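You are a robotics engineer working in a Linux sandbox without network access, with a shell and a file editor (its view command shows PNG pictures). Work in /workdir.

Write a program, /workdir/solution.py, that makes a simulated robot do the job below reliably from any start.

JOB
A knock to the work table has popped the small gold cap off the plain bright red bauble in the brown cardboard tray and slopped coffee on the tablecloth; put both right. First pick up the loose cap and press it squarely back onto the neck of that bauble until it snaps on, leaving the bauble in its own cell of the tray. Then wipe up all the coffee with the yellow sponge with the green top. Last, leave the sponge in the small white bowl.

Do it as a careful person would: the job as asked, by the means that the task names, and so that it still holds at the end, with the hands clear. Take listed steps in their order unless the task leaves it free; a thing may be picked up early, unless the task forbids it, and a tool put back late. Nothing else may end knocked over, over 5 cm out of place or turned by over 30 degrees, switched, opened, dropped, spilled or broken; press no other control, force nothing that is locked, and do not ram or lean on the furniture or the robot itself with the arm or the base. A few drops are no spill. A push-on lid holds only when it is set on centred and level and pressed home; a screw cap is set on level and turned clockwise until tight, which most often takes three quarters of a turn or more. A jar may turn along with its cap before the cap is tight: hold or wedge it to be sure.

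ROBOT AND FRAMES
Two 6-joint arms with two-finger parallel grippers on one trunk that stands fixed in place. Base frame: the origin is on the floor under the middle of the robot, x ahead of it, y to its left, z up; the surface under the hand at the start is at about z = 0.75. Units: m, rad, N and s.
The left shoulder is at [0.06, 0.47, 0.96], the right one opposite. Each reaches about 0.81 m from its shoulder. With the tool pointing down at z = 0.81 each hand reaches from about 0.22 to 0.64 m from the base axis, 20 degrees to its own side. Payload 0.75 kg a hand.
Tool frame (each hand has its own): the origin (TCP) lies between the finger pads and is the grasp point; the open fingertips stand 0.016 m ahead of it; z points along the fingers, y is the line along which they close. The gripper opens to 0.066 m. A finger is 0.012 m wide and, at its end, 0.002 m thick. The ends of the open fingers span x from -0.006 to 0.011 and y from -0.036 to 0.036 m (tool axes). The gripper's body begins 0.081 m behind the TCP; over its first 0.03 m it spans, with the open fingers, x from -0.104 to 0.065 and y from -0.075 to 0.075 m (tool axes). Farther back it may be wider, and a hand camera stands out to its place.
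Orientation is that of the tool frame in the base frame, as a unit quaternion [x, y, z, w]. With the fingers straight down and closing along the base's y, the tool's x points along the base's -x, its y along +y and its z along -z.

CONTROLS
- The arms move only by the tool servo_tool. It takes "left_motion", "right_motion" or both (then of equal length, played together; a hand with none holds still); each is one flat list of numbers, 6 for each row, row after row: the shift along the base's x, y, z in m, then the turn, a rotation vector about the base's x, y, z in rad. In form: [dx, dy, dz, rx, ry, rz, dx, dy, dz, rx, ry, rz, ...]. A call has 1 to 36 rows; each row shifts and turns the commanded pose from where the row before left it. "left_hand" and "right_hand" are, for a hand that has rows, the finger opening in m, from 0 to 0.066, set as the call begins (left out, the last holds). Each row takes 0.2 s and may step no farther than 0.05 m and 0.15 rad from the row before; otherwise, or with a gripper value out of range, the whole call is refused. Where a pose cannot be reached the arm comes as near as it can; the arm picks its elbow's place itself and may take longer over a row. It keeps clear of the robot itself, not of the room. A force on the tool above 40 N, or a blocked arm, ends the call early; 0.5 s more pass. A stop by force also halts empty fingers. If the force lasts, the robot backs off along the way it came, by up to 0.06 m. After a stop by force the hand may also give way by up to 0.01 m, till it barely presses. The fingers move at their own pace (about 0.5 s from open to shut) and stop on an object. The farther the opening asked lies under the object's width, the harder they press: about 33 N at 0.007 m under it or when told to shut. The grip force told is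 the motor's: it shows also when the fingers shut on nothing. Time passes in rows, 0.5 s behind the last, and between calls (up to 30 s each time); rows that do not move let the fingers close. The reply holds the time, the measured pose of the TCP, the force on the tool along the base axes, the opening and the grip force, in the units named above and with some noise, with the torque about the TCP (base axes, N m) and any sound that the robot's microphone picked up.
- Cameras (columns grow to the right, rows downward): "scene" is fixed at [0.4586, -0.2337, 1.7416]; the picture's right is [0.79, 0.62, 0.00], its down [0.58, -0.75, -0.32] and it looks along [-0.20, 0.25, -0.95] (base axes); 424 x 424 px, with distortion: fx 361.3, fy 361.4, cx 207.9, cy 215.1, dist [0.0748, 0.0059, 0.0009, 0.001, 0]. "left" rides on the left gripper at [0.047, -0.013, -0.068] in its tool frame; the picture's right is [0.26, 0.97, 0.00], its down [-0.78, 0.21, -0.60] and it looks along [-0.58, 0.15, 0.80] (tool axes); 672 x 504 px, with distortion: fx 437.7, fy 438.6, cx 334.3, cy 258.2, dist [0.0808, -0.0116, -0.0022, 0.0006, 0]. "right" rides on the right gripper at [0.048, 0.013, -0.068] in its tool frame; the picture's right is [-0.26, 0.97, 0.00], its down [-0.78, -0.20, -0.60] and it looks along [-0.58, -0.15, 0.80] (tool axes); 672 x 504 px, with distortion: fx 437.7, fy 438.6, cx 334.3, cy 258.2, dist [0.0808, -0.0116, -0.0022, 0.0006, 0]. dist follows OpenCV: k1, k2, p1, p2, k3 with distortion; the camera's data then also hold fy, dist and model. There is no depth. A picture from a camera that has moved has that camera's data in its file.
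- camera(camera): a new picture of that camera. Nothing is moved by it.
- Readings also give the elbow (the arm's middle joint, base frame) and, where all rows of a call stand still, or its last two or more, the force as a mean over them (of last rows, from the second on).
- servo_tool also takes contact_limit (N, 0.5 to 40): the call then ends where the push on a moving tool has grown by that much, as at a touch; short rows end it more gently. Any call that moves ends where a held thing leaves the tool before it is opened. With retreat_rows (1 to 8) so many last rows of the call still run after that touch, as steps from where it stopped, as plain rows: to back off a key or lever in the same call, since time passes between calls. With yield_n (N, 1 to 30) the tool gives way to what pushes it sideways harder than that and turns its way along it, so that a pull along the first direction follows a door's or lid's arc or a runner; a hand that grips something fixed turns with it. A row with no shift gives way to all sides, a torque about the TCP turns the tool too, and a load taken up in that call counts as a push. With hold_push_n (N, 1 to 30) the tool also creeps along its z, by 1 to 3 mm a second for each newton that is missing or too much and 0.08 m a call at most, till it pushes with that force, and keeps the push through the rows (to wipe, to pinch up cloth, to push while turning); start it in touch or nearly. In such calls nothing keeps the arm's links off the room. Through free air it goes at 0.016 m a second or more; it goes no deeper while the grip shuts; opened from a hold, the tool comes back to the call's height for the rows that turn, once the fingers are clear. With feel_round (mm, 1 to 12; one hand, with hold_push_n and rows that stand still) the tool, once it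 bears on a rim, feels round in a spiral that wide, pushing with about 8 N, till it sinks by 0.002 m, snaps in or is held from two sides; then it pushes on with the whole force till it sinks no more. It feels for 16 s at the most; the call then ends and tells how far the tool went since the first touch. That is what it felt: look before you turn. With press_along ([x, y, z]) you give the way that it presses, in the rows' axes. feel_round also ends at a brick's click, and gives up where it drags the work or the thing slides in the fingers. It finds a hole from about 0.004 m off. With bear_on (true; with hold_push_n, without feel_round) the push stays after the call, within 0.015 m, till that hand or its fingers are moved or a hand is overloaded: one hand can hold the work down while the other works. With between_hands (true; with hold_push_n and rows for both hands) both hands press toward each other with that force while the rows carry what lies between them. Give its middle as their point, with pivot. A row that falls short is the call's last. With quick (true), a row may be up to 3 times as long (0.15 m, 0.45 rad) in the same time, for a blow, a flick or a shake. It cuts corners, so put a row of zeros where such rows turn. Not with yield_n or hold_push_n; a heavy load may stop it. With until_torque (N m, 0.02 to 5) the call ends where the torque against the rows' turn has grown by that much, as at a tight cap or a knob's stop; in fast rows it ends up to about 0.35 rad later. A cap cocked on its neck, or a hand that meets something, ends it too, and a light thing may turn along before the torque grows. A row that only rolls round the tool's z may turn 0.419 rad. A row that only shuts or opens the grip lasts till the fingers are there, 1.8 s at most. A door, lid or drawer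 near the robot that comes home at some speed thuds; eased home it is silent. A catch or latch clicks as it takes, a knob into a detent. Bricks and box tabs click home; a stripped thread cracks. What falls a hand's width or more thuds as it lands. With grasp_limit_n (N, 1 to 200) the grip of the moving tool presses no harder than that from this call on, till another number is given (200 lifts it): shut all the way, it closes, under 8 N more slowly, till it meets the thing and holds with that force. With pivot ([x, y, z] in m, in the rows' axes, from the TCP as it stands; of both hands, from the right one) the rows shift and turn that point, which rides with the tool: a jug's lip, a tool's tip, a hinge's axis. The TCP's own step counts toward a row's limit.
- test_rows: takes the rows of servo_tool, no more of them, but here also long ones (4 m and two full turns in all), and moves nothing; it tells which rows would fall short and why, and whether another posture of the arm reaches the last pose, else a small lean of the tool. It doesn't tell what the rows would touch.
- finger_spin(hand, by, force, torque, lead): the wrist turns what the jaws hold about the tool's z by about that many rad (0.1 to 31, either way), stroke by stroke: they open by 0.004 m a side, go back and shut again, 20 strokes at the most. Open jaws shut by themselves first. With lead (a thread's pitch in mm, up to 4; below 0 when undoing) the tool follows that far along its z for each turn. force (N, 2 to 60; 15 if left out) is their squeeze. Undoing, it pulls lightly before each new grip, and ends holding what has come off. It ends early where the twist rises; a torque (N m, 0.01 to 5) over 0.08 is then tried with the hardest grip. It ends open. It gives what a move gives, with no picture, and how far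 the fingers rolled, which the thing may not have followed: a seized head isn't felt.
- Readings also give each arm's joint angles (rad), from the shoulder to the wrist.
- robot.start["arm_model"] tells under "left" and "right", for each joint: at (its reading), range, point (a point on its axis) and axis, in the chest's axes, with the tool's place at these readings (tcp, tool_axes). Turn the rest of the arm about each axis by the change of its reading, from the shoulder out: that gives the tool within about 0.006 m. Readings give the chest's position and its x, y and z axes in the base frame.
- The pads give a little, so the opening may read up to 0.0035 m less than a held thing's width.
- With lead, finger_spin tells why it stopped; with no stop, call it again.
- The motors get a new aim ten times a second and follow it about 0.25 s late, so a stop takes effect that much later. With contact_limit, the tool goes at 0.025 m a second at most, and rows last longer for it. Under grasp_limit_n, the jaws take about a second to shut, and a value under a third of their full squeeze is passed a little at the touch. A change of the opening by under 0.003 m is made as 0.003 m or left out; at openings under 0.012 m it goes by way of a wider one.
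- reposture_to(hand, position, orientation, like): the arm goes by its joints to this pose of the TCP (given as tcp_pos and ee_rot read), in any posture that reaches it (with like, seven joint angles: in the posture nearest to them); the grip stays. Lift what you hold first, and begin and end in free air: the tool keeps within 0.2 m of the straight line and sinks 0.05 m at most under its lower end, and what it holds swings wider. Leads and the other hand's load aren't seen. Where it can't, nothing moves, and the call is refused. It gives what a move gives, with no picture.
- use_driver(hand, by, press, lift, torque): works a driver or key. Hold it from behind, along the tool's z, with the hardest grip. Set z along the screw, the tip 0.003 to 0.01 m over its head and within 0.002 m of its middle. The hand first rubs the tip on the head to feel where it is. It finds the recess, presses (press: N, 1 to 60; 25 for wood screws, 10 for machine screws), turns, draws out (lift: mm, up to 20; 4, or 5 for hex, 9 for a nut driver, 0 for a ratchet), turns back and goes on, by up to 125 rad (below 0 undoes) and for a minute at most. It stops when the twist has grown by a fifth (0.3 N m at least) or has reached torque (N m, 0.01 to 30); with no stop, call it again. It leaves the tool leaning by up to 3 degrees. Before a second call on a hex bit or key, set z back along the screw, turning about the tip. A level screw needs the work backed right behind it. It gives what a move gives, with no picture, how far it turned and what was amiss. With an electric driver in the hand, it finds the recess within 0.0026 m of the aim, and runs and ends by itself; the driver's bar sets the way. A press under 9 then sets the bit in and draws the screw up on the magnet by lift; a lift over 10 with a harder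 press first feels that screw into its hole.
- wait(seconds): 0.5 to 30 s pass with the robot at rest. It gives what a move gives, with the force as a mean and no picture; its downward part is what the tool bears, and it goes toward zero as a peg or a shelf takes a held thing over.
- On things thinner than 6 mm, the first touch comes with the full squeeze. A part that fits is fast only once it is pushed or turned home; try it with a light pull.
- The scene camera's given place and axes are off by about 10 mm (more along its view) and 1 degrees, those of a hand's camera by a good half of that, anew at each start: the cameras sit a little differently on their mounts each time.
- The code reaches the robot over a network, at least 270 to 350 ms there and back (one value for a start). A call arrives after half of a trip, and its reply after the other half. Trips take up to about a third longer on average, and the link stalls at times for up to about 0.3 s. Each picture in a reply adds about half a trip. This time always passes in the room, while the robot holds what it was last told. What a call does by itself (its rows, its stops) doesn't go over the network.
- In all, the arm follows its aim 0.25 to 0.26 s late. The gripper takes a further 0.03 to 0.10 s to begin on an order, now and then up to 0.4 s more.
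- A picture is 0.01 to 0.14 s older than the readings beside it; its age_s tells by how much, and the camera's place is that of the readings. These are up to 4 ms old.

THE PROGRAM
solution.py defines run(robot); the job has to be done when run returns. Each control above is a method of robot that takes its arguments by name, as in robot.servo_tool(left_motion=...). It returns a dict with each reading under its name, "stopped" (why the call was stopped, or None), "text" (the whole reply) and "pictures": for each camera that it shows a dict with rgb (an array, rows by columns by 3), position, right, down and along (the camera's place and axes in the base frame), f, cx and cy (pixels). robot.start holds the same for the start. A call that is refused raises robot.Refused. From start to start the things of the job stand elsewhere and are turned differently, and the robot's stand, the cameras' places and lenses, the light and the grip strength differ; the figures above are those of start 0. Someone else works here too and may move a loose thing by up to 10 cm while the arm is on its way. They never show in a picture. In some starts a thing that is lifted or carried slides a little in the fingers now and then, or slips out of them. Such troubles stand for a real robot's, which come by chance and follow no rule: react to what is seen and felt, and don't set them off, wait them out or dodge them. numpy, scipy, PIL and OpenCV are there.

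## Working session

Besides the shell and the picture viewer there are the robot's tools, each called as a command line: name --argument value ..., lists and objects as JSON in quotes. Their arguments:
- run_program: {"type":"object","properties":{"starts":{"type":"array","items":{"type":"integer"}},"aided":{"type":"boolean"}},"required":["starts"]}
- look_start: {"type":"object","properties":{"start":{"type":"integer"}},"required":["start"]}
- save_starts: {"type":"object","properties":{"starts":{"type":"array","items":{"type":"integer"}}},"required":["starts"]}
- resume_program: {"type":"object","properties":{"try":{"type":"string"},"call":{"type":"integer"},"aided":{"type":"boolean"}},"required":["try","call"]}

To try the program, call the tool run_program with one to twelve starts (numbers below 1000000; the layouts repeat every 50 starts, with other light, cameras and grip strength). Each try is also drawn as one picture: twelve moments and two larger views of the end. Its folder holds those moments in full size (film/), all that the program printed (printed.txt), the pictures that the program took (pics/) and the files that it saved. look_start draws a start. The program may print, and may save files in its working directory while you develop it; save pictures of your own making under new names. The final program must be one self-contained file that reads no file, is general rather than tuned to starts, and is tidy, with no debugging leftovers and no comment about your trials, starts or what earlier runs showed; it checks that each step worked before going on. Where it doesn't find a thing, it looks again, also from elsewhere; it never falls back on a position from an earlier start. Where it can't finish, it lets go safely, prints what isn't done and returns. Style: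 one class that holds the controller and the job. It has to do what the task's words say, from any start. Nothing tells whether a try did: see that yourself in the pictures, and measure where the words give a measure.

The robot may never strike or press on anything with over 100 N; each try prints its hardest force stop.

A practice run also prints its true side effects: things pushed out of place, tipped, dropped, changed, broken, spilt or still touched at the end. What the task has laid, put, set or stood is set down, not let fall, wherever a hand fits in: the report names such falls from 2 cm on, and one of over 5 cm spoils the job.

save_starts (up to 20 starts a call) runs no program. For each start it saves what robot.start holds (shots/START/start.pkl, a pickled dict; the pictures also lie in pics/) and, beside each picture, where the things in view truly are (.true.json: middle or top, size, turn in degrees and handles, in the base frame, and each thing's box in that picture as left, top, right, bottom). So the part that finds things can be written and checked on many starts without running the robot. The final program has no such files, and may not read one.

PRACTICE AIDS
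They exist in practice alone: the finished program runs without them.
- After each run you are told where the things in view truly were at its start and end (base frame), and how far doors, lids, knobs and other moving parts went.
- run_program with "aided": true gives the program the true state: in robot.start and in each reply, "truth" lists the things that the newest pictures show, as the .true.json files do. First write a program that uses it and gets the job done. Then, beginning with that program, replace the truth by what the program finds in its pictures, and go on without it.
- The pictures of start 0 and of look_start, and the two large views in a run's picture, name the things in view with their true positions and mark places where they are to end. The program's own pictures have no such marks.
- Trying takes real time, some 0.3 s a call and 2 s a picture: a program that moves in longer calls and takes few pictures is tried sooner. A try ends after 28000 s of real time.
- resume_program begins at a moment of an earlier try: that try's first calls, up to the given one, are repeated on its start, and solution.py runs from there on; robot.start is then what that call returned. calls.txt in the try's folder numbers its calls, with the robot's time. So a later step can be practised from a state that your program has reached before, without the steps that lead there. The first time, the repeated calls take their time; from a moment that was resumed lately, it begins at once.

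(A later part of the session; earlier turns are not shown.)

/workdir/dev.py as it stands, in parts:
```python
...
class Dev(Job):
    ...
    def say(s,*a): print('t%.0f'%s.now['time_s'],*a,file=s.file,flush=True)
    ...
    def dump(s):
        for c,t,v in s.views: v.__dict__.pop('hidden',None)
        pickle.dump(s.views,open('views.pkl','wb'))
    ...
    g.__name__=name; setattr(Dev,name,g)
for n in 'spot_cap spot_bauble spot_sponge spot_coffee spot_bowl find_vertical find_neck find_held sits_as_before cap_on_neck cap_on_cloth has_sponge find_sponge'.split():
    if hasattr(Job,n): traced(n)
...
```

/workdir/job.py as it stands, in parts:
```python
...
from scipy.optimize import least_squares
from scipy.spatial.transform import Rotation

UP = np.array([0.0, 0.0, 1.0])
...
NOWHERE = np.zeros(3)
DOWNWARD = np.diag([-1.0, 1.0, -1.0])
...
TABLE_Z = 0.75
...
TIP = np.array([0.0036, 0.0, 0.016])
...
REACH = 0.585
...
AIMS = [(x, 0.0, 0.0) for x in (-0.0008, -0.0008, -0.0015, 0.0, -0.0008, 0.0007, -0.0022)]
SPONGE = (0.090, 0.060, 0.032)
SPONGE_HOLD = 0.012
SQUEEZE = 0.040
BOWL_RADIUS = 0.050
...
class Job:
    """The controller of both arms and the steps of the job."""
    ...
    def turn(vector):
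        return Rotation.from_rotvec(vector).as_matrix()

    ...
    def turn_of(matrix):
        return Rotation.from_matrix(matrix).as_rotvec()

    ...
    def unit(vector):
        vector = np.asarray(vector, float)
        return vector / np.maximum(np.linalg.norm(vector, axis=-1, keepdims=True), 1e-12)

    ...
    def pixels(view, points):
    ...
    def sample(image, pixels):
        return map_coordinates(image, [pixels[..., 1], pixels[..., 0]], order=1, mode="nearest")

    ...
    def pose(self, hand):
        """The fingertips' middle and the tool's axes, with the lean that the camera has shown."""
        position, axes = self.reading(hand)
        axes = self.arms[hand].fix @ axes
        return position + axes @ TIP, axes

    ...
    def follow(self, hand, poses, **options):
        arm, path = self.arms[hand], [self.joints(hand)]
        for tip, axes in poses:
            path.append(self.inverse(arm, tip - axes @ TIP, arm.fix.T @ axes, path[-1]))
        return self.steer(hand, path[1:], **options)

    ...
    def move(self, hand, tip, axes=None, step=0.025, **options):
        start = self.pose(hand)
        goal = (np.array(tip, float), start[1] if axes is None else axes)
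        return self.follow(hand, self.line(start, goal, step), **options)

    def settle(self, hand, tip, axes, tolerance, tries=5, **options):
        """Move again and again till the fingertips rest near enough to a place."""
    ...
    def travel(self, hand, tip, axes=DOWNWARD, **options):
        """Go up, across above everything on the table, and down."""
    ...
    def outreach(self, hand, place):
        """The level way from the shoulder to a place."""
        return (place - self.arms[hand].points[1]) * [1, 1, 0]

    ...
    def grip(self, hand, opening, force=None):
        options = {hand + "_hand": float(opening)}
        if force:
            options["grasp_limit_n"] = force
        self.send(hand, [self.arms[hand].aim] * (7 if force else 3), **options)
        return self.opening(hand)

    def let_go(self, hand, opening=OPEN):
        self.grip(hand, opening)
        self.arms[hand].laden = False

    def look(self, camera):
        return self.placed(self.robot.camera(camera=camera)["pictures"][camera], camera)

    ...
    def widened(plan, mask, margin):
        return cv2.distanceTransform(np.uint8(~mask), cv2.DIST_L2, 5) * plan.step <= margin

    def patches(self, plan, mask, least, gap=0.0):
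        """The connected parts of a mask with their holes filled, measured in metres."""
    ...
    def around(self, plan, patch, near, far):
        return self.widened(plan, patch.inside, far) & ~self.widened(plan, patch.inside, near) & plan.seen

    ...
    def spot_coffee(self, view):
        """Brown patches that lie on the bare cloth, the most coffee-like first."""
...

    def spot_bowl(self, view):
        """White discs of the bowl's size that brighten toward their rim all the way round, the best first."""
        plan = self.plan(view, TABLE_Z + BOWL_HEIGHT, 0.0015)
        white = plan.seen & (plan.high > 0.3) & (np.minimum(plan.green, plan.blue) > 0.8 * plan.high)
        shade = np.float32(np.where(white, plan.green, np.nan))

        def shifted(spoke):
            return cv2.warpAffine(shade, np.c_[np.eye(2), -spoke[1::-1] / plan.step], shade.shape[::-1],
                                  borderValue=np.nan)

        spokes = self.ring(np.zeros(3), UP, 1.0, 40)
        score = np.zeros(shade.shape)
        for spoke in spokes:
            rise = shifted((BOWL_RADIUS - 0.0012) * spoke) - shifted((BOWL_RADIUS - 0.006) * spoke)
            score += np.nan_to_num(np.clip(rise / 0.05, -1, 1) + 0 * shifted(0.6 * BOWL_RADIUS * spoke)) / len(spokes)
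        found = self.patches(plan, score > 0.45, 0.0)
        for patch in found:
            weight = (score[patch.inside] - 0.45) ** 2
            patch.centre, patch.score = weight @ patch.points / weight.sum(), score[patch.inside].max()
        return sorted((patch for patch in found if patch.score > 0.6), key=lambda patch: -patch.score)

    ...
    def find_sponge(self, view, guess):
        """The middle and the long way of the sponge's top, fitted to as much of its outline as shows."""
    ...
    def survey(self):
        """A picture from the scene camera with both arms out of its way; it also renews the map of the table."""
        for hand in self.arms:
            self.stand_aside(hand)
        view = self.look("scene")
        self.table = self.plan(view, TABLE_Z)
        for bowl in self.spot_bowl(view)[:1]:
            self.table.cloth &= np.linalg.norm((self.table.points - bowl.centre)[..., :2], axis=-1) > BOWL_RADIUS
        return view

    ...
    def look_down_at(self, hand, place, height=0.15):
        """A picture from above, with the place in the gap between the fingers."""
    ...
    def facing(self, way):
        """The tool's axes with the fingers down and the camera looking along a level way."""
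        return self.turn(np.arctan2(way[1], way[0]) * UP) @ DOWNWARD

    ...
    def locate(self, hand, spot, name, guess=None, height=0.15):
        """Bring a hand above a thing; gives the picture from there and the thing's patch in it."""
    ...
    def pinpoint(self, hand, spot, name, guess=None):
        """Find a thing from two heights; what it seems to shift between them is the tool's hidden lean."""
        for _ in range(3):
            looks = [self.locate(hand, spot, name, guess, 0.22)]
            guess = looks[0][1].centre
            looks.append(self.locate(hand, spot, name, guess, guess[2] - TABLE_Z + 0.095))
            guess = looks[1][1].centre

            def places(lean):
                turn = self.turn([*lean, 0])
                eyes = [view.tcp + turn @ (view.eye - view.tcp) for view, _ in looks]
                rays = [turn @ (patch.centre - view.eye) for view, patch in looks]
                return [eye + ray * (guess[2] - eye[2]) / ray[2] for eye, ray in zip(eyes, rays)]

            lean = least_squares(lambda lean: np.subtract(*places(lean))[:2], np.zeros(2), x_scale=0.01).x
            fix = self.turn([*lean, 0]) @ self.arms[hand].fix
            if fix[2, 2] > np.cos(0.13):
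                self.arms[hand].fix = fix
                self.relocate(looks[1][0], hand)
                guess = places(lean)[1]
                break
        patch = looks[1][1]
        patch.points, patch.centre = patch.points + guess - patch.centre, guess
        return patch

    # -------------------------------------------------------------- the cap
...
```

```bash
cd /workdir && cat > src/50_sponge.py <<'E'
    # ----------------------------------------------- the coffee and the sponge

    def clean_up(self):
        hand = "right"
        scene = self.survey()
        bowl = self.pinpoint(hand, self.spot_bowl, "bowl")
        coffee = self.locate(hand, self.spot_coffee, "coffee", height=0.11)[1]
        shift = self.scene_shift(self.spot_coffee(scene), coffee.centre)
        bowl_shift = self.scene_shift(self.spot_bowl(self.survey()), bowl)
        wet = coffee.points
        for _ in range(4):
            if not (self.arms[hand].laden and self.has_sponge(hand)):
                self.take_sponge(hand)
            self.wipe(hand, wet, coffee.points, shift)
            stains = self.spot_stains(self.survey(), coffee.points - shift)
            if not stains:
                break
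            wet = np.vstack([stain.points for stain in stains]) + shift
        self.bowl = bowl
        self.put_sponge(hand, bowl)

    def scene_shift(self, patches, place):
        """How far a place that a hand has found lies from where the scene camera shows it."""
        shifts = [place - patch.centre for patch in patches if np.linalg.norm(place - patch.centre) < 0.07]
        return shifts[0] if shifts else NOWHERE

    def take_sponge(self, hand):
        """Grip the sponge across its width, low down, so that its underside stays flat."""
        guess = None
        for _ in range(6):
            self.let_go(hand)
            sponge = self.locate(hand, self.spot_sponge, "sponge", guess)[1]
            guess = sponge.centre
            for rise in (0.04, 0.012):
                axes = self.facing(sponge.way * np.sign(sponge.way @ self.outreach(hand, sponge.centre)))
                self.settle(hand, sponge.centre + rise * UP, axes, 0.003, 3)
                sponge = self.find_sponge(self.look(hand), sponge)
                if sponge is None:
                    break
            if sponge is not None and self.straddle(hand, sponge):
                self.grip(hand, SQUEEZE, 200)
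                self.grip(hand, SQUEEZE)
                self.arms[hand].laden = True
                self.move(hand, sponge.centre + 0.02 * UP, step=0.012)
                if self.has_sponge(hand):
                    return
                self.move(hand, np.r_[sponge.centre[:2], TABLE_Z + SPONGE_HOLD + 0.003], step=0.012)
        raise RuntimeError("the sponge could not be picked up")

    def straddle(self, hand, sponge):
        """Ease the open fingers down the sponge's sides; whether its top then hides both fingertips."""
        axes = self.facing(sponge.way * np.sign(sponge.way @ -self.pose(hand)[1][:, 0]))
        for _ in range(6):
            self.move(hand, sponge.centre + 0.005 * UP, axes)
            if abs((self.pose(hand)[0] - sponge.centre) @ axes[:, 1]) < 0.0005:
                break
        for height in (sponge.centre[2] - 0.002, sponge.centre[2] - 0.010):
            self.move(hand, np.r_[sponge.centre[:2], height], axes, 0.003)
        self.settle(hand, np.r_[sponge.centre[:2], TABLE_Z + SPONGE_HOLD], axes, 0.002, 2, step=0.005)
        return min(self.green_share(self.look(hand), [(x, y, TIP[2] - 0.002) for x in (0.0, 0.0035, 0.007)
                                                      for y in side * np.array([0.0335, 0.0345])])
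                   for side in (-1, 1)) > 0.5

    def green_share(self, view, points):
        """What share of some points in the tool frame shows the sponge's green."""
        spots = self.pixels(view, view.tcp + np.array(points) @ view.tool.T)
        red, green, blue = (self.sample(gaussian_filter(channel * 1.0, 2), spots) for channel in view.rgb.T.swapaxes(1, 2))
        return np.mean((green > 1.2 * red + 2) & (green > 1.05 * blue))

    def has_sponge(self, hand):
        """Whether the sponge's top fills the view on both sides of the fingers, as it does when held flat."""
        view, top = self.look(hand), TIP[2] + SPONGE_HOLD - SPONGE[2]
        return min(self.green_share(view, [(TIP[0] + end * x, y, top) for x in (0.012, 0.02, 0.028)
                                           for y in (-0.010, 0.0, 0.010)]) for end in (-1, 1)) > 0.7

    def strokes(self, hand, wet, spill, shift):
        """The way to face and the places to pass, so that the sponge covers what is wet and touches nothing."""
        table = self.table
        places = table.points + shift
        puddle = np.zeros_like(table.cloth)
        puddle[tuple(np.round((spill - places[0, 0])[:, :2] / table.step).astype(int).T)] = True
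        free = np.uint8(~self.widened(table, ~(table.cloth | self.widened(table, puddle, 0.010)), 0.007))
        within_reach = np.linalg.norm(self.outreach(hand, places), axis=-1) < REACH
        middle, plans = wet.mean(0), []
        for angle in np.radians([0, 15, -15, 30, -30, 45, -45, 60, -60, 75, -75, 90]):
            frame = self.turn(angle * UP) @ self.facing(self.outreach(hand, middle)) @ DOWNWARD
            cells = (np.indices((61, 61, 1)).transpose(1, 2, 3, 0)[:, :, 0] - [30, 30, 0]) * table.step
            footprint = np.uint8(np.all(np.abs(cells @ frame) <= np.array(SPONGE) / 2, axis=-1))
            allowed = places[(cv2.erode(free, footprint) > 0) & within_reach]
            if len(allowed):
                low, high = (wet @ frame).min(0), (wet @ frame).max(0)
                lanes = sorted((min(low[0] + 0.028, high[0]), max(high[0] - 0.028, low[0])))
                sweep = np.linspace(low[1] + 0.004, high[1] - 0.004, 7) + np.linspace(-0.008, 0.008, 7)
                wanted = np.array([(lane, across, TABLE_Z) for lane, sense in zip(lanes, (1, -1))
                                   for across in sweep[::sense]]) @ frame.T
                misses, nearest = cKDTree(allowed).query(wanted)
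                plans.append((np.mean(misses) + 0.003 * abs(angle), frame[:, 0], allowed[nearest]))
        if not plans:
            raise RuntimeError("there is no room to wipe")
        return min(plans, key=lambda plan: plan[0])[1:]

    def wipe(self, hand, wet, spill, shift):
        """Rub round over the wet places, twice one way and twice the other."""
        way, places = self.strokes(hand, wet, spill, shift)
        axes, places = self.facing(way), places + (SPONGE_HOLD - 0.004) * UP
        self.travel(hand, places[0] + 0.03 * UP, axes)
        self.move(hand, places[0] + 0.012 * UP, axes)
        for lap in (places, places, places[::-1], places[::-1]):
            stops = [self.pose(hand)[0], *lap, lap[0]]
            way = [place for start, goal in zip(stops, stops[1:])
                   for place in np.linspace(start, goal, 2 + int(np.linalg.norm(goal - start) / 0.009))[1:]]
            if not self.follow(hand, [(place, axes) for place in way], learn=False, rest=False):
                break
        self.move(hand, self.pose(hand)[0] + 0.04 * UP, step=0.012)

    def put_sponge(self, hand, bowl, tilt=0.65, along=0.016, height=0.045):
        """Slide the sponge into the bowl with its near end down, for it is too long to go in level."""
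        outward = self.unit(self.outreach(hand, bowl))
        axes = self.facing(outward) @ self.turn([0, -tilt, 0])
        seat = np.r_[bowl[:2], TABLE_Z + height] + along * outward
        self.travel(hand, seat + 0.06 * UP, axes)
        self.settle(hand, seat + 0.04 * UP, axes, 0.002, 3)
        self.move(hand, seat, axes, 0.006, learn=False)
        self.let_go(hand)
        self.move(hand, self.pose(hand)[0] - 0.04 * axes[:, 2] + 0.01 * UP, axes, 0.008)

E
python3 - <<'E'
p='src/25_plan.py'; s=open(p).read()
s=s.replace('''    def spot_bowl(''','''    def spot_stains(self, view, spill):
        """What is left of a spill: places near it that are browner than the cloth around."""
        plan = self.plan(view, TABLE_Z, 0.002, spill.mean(0)[:2], (0.12, 0.12))
        distance = cKDTree(spill).query(plan.points)[0]
        tint = gaussian_filter(1 - plan.blue / np.maximum(plan.red, 0.05), 0.8)
        tint -= np.median(tint[plan.cloth]) if plan.cloth.any() else 0
        found = self.patches(plan, (tint > 0.035) & (plan.high > 0.25) & (distance < 0.014), 0.00002)
        for patch in found:
            patch.score = tint[patch.inside].max()
        return found

    def spot_bowl(''')
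open(p,'w').write(s)
p='src/38_seek.py'; s=open(p).read()
s=s.replace('''        self.table = self.plan(view, TABLE_Z)
        for bowl in self.spot_bowl(view)[:1]:
            self.table.cloth &= np.linalg.norm((self.table.points - bowl.centre)[..., :2], axis=-1) > BOWL_RADIUS
''','''        if not any(arm.laden for arm in self.arms.values()):
            self.table = self.plan(view, TABLE_Z)
            for bowl in self.spot_bowl(view)[:1]:
                self.table.cloth &= np.linalg.norm((self.table.points - bowl.centre)[..., :2], axis=-1) > BOWL_RADIUS
''')
s=s.replace("name, guess, 0.22)]","name, guess, 0.28)]").replace("guess[2] - TABLE_Z + 0.095","guess[2] - TABLE_Z + 0.07")
s=s.replace('''        patch = looks[1][1]
        patch.points, patch.centre = patch.points + guess - patch.centre, guess
        return patch
''','''        return guess
''')
open(p,'w').write(s)
p='src/00_head.py'; s=open(p).read()
s=s.replace("from scipy.spatial.transform","from scipy.spatial import cKDTree\nfrom scipy.spatial.transform").replace("SPONGE_HOLD = 0.012","SPONGE_HOLD = 0.008").replace("SQUEEZE = 0.040","SQUEEZE = 0.030").replace("(0.090, 0.060, 0.032)","(0.092, 0.062, 0.032)")
open(p,'w').write(s)
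s=open('devbase.py').read()
s=s.replace("cap_on_cloth has_sponge","cap_on_cloth straddle spot_stains pinpoint scene_shift has_sponge")
open('devbase.py','w').write(s)
E
cat > devsp.py <<'E'
def run(robot):
    J=Dev(robot); h='right'
    try:
        J.clean_up(); J.say('fix',J.turn_of(J.arms[h].fix)*1e3); J.look_down_at(h,J.bowl); J.survey()
    finally: J.dump()
E
python3 -c "
from job import *
J=Job.__new__(Job); print((J.facing([1,0,0])@J.turn([0,-.65,0])).round(2))"
cat devbase.py devsp.py > dev.py; ./build.sh dev.py; python3 -c "import solution"
```

```text
[[-0.8   0.    0.61]
 [ 0.    1.    0.  ]
 [-0.61  0.   -0.8 ]]
```

```bash
cd /workdir; ls; ls runs | tail -5; wc -l src/*; cat build.sh
```

```text
an1.py
an2.py
an3.py
an4.py
an5.py
an6.py
base.py
build.sh
dev.py
devbase.py
devcap.py
devprobe.py
devres.py
devrun.py
devsp.py
devtouch.py
fing1.py
fing2.py
geo.py
job.py
kin.py
lg.sh
mont.py
over.py
pics
runs
sheet.py
sheet2.py
shots
solution.py
src
start0
t1.py
t10.py
t11.py
t12.py
t13.py
t14.py
t15.py
t16.py
t17.py
t18.py
t19.py
t2.py
t3.py
t4.py
t5.py
t6.py
t7.py
t8.py
t9.py
tab.py
tmp
vw.py
023_start1
024_start0
024_start7
025_start0
025_start7
   52 src/00_head.py
   24 src/05_init.py
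   92 src/10_geom.py
  186 src/15_arm.py
  130 src/20_calib.py
  130 src/25_plan.py
  150 src/30_close.py
   44 src/32_held.py
   22 src/34_sponge_fit.py
   90 src/38_seek.py
  218 src/40_cap.py
  126 src/50_sponge.py
 1264 total
#!/bin/bash
cd /workdir; cat src/*.py > job.py; if [ -n "$1" ]; then cat job.py $1 > solution.py; fi
```

```bash
cd /workdir; cat src/00_head.py src/05_init.py src/10_geom.py src/15_arm.py
```

```text
"""Cap the red bauble, wipe up the coffee and leave the sponge in the bowl."""
from itertools import chain, cycle
from types import SimpleNamespace

import cv2
import numpy as np
from scipy.ndimage import binary_fill_holes, gaussian_filter, map_coordinates
from scipy.optimize import least_squares
from scipy.spatial import cKDTree
from scipy.spatial.transform import Rotation

UP = np.array([0.0, 0.0, 1.0])
AHEAD = np.array([1.0, 0.0, 0.0])
NOWHERE = np.zeros(3)
DOWNWARD = np.diag([-1.0, 1.0, -1.0])
JOINTS = [0, 1, 3, 4, 5, 6]
TABLE_Z = 0.75

# The fingers in the tool frame; y counts outward from a pad's face.
TIP = np.array([0.0036, 0.0, 0.016])
FINGER_EDGES = (
    ((0.0095, 0.0042, 0.0110), (0.0142, 0.0142, -0.0120)),
    ((0.0072, -0.0001, 0.0160), (0.0000, -0.0001, 0.0160)),
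    ((-0.0020, 0.0001, 0.0140), (-0.0129, 0.0031, -0.0160)),
)
PLAY = np.array([0.003, 0.015, 0.009, 0.003, 0.005, 0.003])
STIFFNESS = np.array([120.0, 200.0, 260.0, 40.0, 37.0, 40.0])
OPEN = 0.066
REACH = 0.585
TRAVEL_Z = 0.88

CAP_RADIUS = 0.008
CAP_HEIGHT = 0.0085
PETAL_RADIUS = 0.009
PETAL_DROP = 0.003
BALL_RADIUS = 0.030
BALL_Z = 0.784
NECK_RISE = 0.035
CROWN_RISE = 0.033
NECK_RADIUS = 0.0066
BORE_RADIUS = 0.00615
AIMS = [(x, 0.0, 0.0) for x in (-0.0008, -0.0008, -0.0015, 0.0, -0.0008, 0.0007, -0.0022)]
SPONGE = (0.092, 0.062, 0.032)
SPONGE_HOLD = 0.008
SQUEEZE = 0.030
BOWL_RADIUS = 0.050
BOWL_HEIGHT = 0.049


class Job:
    """The controller of both arms and the steps of the job."""

    def __init__(self, robot):
        self.robot = robot
        self.now = dict(robot.start)
        self.arms = {hand: self.make_arm(hand) for hand in ("left", "right")}
        self.ball = self.arms["left"].tcp
        self.cap = None
        self.aims = cycle(np.array(AIMS))
        self.table = None
        self.snapped = False

    def make_arm(self, hand):
        start = self.robot.start
        model, chest = start["arm_model"][hand], np.array(start["chest position"])
        position, axes = self.reading(hand)
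        view = self.as_view(start["pictures"][hand])
        mount = (axes.T @ view.axes, (view.eye - position) @ axes)
        return SimpleNamespace(
            zero=np.array(model["at"])[JOINTS], points=np.array(model["point"])[JOINTS] + chest,
            hinges=self.unit(np.array(model["axis"])[JOINTS]), tcp=np.array(model["tcp"]) + chest,
            tool=Rotation.from_matrix(np.array(model["tool_axes"]).T).as_matrix(),
            aim=(position, axes), lag=np.c_[np.zeros(6), PLAY],
            doubt=np.tile(np.diag([0.008, 0.002]) ** 2, (6, 1, 1)),
            given_mount=mount, mount=mount, mount_views=[], fix=np.eye(3), laden=False)

    # ------------------------------------------------------------ geometry

    @staticmethod
    def turn(vector):
        return Rotation.from_rotvec(vector).as_matrix()

    @staticmethod
    def turn_of(matrix):
        return Rotation.from_matrix(matrix).as_rotvec()

    @staticmethod
    def unit(vector):
        vector = np.asarray(vector, float)
        return vector / np.maximum(np.linalg.norm(vector, axis=-1, keepdims=True), 1e-12)

    def swing(self, source, goal):
        """The shortest turn that takes one direction to another."""
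        source, goal = self.unit(source), self.unit(goal)
        axis = np.cross(source, goal)
        return self.turn(self.unit(axis) * np.arctan2(np.linalg.norm(axis), source @ goal))

    def ring(self, centre, axis, radius, count=48):
        angle = np.linspace(0, 2 * np.pi, count, endpoint=False)
        flat = np.c_[np.cos(angle), np.sin(angle), np.zeros(count)]
        return centre + radius * flat @ self.swing(UP, axis).T

    @staticmethod
    def as_view(picture):
        lens = np.array([[picture["f"], 0, picture["cx"]],
                         [0, picture.get("fy", picture["f"]), picture["cy"]], [0, 0, 1.0]])
        axes = np.array([picture["right"], picture["down"], picture["along"]], float).T
        return SimpleNamespace(rgb=np.asarray(picture["rgb"]), lens=lens,
                               dist=np.array(picture.get("dist", np.zeros(5)), float),
                               axes=Rotation.from_matrix(axes).as_matrix(),
                               eye=np.array(picture["position"], float))

    @staticmethod
    def pixels(view, points):
        local = (np.asarray(points, float) - view.eye) @ view.axes
        depth = np.maximum(local[..., 2], 1e-3)
        x, y = np.clip(local[..., 0] / depth, -2, 2), np.clip(local[..., 1] / depth, -2, 2)
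        k1, k2, p1, p2, k3 = view.dist
        r2 = x * x + y * y
        bounded = np.minimum(r2, 2.0)
        gain = 1 + bounded * (k1 + bounded * (k2 + bounded * k3))
        bent = np.stack([x * gain + 2 * p1 * x * y + p2 * (r2 + 2 * x * x),
                         y * gain + 2 * p2 * x * y + p1 * (r2 + 2 * y * y)], -1)
        return bent * np.diag(view.lens)[:2] + view.lens[:2, 2]

    def rays(self, view, pixels):
        flat = cv2.undistortPoints(np.array(pixels, float).reshape(-1, 1, 2), view.lens, view.dist)[:, 0]
        return self.unit(np.c_[flat, np.ones(len(flat))]) @ view.axes.T

    def on_plane(self, view, pixels, height):
        rays = self.rays(view, pixels)
        return view.eye + rays * (height - view.eye[2]) / np.minimum(rays[:, 2:], -1e-3)

    @staticmethod
    def sample(image, pixels):
        return map_coordinates(image, [pixels[..., 1], pixels[..., 0]], order=1, mode="nearest")

    @staticmethod
    def in_picture(view, pixels, margin=0):
        rows, columns = view.rgb.shape[:2]
        return np.all((pixels >= margin) & (pixels <= [columns - 1 - margin, rows - 1 - margin]), axis=-1)

    def seek_edges(self, image, pixels, normals, reach):
        """Where the image rises most steeply along each normal, and how steeply."""
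        steps = np.arange(-reach - 1.5, reach + 1.51, 0.25)
        profile = self.sample(image, pixels[:, None] + steps[None, :, None] * normals[:, None])
        slope = np.gradient(profile, 0.25, axis=1)
        peak = np.where(np.abs(steps) <= reach, slope, -np.inf).argmax(1)
        steepest = slope[np.arange(len(peak)), peak]
        weight = np.maximum(slope - 0.5 * steepest[:, None], 0) * (np.abs(steps - steps[peak, None]) <= 1.5)
        offset = (weight * steps).sum(1) / np.maximum(weight.sum(1), 1e-9)
        return pixels + offset[:, None] * normals, steepest

    def outward(self, outline):
        """The outward normals of a closed, convex outline."""
        along = np.roll(outline, -1, 0) - np.roll(outline, 1, 0)
        normals = self.unit(along[:, ::-1] * [1, -1])
        return normals * np.sign(np.sum(normals * (outline - outline.mean(0))))

    @staticmethod
    def blobs(mask, least, gap=3):
        """The connected parts of a mask as lists of pixels, the largest first."""
        kernel = cv2.getStructuringElement(cv2.MORPH_ELLIPSE, (gap, gap))
        joined = cv2.morphologyEx(mask.astype(np.uint8), cv2.MORPH_CLOSE, kernel)
        count, labels, stats, _ = cv2.connectedComponentsWithStats(joined)
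        order = sorted(range(1, count), key=lambda i: -stats[i, 4])
        return [np.argwhere(labels == i)[:, ::-1].astype(float) for i in order if stats[i, 4] >= least]

    # ------------------------------------------------------------- the arms

    def reading(self, hand):
        return (np.array(self.now[hand + "_tcp_pos"], float),
                Rotation.from_quat(self.now[hand + "_ee_rot"]).as_matrix())

    def pose(self, hand):
        """The fingertips' middle and the tool's axes, with the lean that the camera has shown."""
        position, axes = self.reading(hand)
        axes = self.arms[hand].fix @ axes
        return position + axes @ TIP, axes

    def opening(self, hand):
        return self.now[hand + "_grip_width"]

    def forward(self, arm, angles):
        rotation, shift, hinges, points = np.eye(3), np.zeros(3), [], []
        for hinge, point, angle in zip(arm.hinges, arm.points, angles - arm.zero):
            hinge, point = rotation @ hinge, rotation @ point + shift
            step = self.turn(hinge * angle)
            rotation, shift = step @ rotation, step @ (shift - point) + point
            hinges.append(hinge)
            points.append(point)
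        position = rotation @ arm.tcp + shift
        jacobian = np.vstack([np.cross(hinges, position - np.array(points)).T, np.array(hinges).T])
        return position, rotation @ arm.tool, jacobian

    def inverse(self, arm, position, axes, angles):
        for _ in range(12):
            here, facing, jacobian = self.forward(arm, angles)
            error = np.r_[position - here, self.turn_of(axes @ facing.T)]
            if np.abs(error).max() < 1e-6:
                break
            step = np.linalg.solve(jacobian.T @ jacobian + 1e-6 * np.eye(6), jacobian.T @ error)
            angles = angles + np.clip(step, -0.3, 0.3)
        return angles

    def joints(self, hand):
        coarse = np.array(self.now[hand + "_joint angles"], float)[JOINTS]
        return self.inverse(self.arms[hand], *self.reading(hand), coarse)

    def send(self, hand, aims, **options):
        """Play a list of commanded poses; False if the robot ended the call early."""
        arm = self.arms[hand]
        rows = []
        for position, axes in aims:
            step = np.r_[position - arm.aim[0], self.turn_of(axes @ arm.aim[1].T)]
            parts = 1 + int(max(np.linalg.norm(step[:3]) / 0.049, np.linalg.norm(step[3:]) / 0.148))
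            rows += [step / parts] * parts
            arm.aim = (position, axes)
        for first in range(0, len(rows), 36):
            motion = [float(value) for value in np.ravel(rows[first:first + 36])]
            self.now.update(self.robot.servo_tool(**{hand + "_motion": motion}, **options))
            self.snapped |= "snap" in self.now["text"].partition("heard:")[2]
            if self.now["stopped"]:
                self.lose_aim(hand)
                return False
        return True

    def lose_aim(self, hand):
        """After a stop the commanded pose is known only to lie near the tool."""
        arm = self.arms[hand]
        arm.aim = self.forward(arm, self.joints(hand) + arm.lag[:, 0])[:2]
        arm.doubt[:, 0, 0] += 0.012 ** 2

    def steer(self, hand, path, learn=True, rest=True, **options):
        """Lead the joints along a path, each command ahead of its joint by that joint's friction."""
        arm = self.arms[hand]
        first = before = self.joints(hand)
        lead, aims = np.zeros(6), []
        for angles in path:
            lead, before = np.clip(lead + (angles - before) / 0.0007, -1, 1), angles
            aims.append(self.forward(arm, angles + arm.lag[:, 0] + lead * arm.lag[:, 1])[:2])
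        if rest:
            aims += [aims[-1]] * 3 + [self.forward(arm, path[-1] + arm.lag[:, 0])[:2]]
        if not self.send(hand, aims, **options):
            return False
        travel = np.abs(path[-1] - first).max()
        arm.doubt += np.diag([0.0002 + 0.03 * travel, 0.0001 + 0.002 * travel]) ** 2
        for joint, miss in enumerate(path[-1] - self.joints(hand)):
            if learn and rest and abs(lead[joint]) > 0.9 and abs(miss) < 0.04:
                sense, doubt = np.array([1.0, lead[joint]]), arm.doubt[joint]
                gain = doubt @ sense / (sense @ doubt @ sense + (0.0018 + 0.01 * travel) ** 2)
                arm.lag[joint] += gain * miss
                doubt -= np.outer(gain, sense @ doubt)
        arm.lag[:, 1] = np.clip(arm.lag[:, 1], 0.3 * PLAY, 1.8 * PLAY)
        return True

    def follow(self, hand, poses, **options):
        arm, path = self.arms[hand], [self.joints(hand)]
        for tip, axes in poses:
            path.append(self.inverse(arm, tip - axes @ TIP, arm.fix.T @ axes, path[-1]))
        return self.steer(hand, path[1:], **options)

    def line(self, start, goal, step):
        """Poses along a straight way that begins and ends gently."""
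        shift, turn = goal[0] - start[0], self.turn_of(goal[1] @ start[1].T)
        count = 2 + int(max(np.linalg.norm(shift) / step, np.linalg.norm(turn) / 0.09))
        shares = (1 - np.cos(np.pi * np.arange(1, count + 1) / count)) / 2
        return [(start[0] + share * shift, self.turn(share * turn) @ start[1]) for share in shares]

    def move(self, hand, tip, axes=None, step=0.025, **options):
        start = self.pose(hand)
        goal = (np.array(tip, float), start[1] if axes is None else axes)
        return self.follow(hand, self.line(start, goal, step), **options)

    def settle(self, hand, tip, axes, tolerance, tries=5, **options):
        """Move again and again till the fingertips rest near enough to a place."""
        for _ in range(tries):
            if not self.move(hand, tip, axes, **options):
                return False
            if np.linalg.norm(self.pose(hand)[0] - tip) < tolerance:
                break
        return True

    def travel(self, hand, tip, axes=DOWNWARD, **options):
        """Go up, across above everything on the table, and down."""
        start, goal = self.pose(hand), (np.array(tip, float), axes)
        if np.linalg.norm((goal[0] - start[0])[:2]) < 0.02:
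            return self.move(hand, *goal, **options)
        corners = [(np.r_[place[:2], max(place[2], TRAVEL_Z)], facing) for place, facing in (start, goal)]
        stops = [start] + corners + [goal]
        legs = [leg for leg in zip(stops, stops[1:]) if np.linalg.norm(leg[0][0] - leg[1][0]) > 0]
        return self.follow(hand, [pose for leg in legs for pose in self.line(*leg, 0.025)], **options)

    def point(self, hand, offset):
        """The place of a point that rides with the fingertips, and how each joint moves it."""
        arm = self.arms[hand]
        position, axes, jacobian = self.forward(arm, self.joints(hand))
        lever = arm.fix @ axes @ (TIP + offset)
        return position + lever, jacobian[:3] + np.cross(jacobian[3:].T, lever).T

    def dip(self, hand, offset, height, learn=False, **options):
        """Raise or lower a point by the shoulder alone, so that friction holds the other joints still."""
        angles = self.joints(hand)
        place, jacobian = self.point(hand, offset)
        change = np.eye(6)[1] * (height - place[2]) / jacobian[2, 1]
        return self.steer(hand, [angles + share * change for share in (0.25, 0.5, 0.75, 1)], learn=learn, **options)

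    def press(self, hand, force):
        """Push against a force: each joint is asked for as much more as its share of that force bends it."""
        arm = self.arms[hand]
        bend = -force @ self.point(hand, NOWHERE)[1] / STIFFNESS
        bend[1] += arm.lag[1, 1] if force.any() else 0
        goal = self.forward(arm, self.joints(hand) + arm.lag[:, 0] + bend)[:2]
        return self.send(hand, self.line(arm.aim, goal, 1.0))

    def outreach(self, hand, place):
        """The level way from the shoulder to a place."""
        return (place - self.arms[hand].points[1]) * [1, 1, 0]

    def within(self, hand, place, reach):
        way = self.outreach(hand, place)
        return place - self.unit(way) * max(np.linalg.norm(way) - reach, 0)

    def grip(self, hand, opening, force=None):
        options = {hand + "_hand": float(opening)}
        if force:
            options["grasp_limit_n"] = force
        self.send(hand, [self.arms[hand].aim] * (7 if force else 3), **options)
        return self.opening(hand)

    def let_go(self, hand, opening=OPEN):
        self.grip(hand, opening)
        self.arms[hand].laden = False

    def look(self, camera):
        return self.placed(self.robot.camera(camera=camera)["pictures"][camera], camera)

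    def placed(self, picture, camera):
        """A picture with the best known place of its camera."""
        view = self.as_view(picture)
        if camera in self.arms:
            axes, eye = self.arms[camera].given_mount
            view.read_tool = view.axes @ axes.T
            view.tcp = view.eye - view.read_tool @ eye
            view.opening = self.opening(camera)
            self.relocate(view, camera)
        return view

    def relocate(self, view, hand):
        arm = self.arms[hand]
        view.tool = arm.fix @ view.read_tool
        view.axes = view.tool @ arm.mount[0]
        view.eye = view.tcp + view.tool @ arm.mount[1]
```

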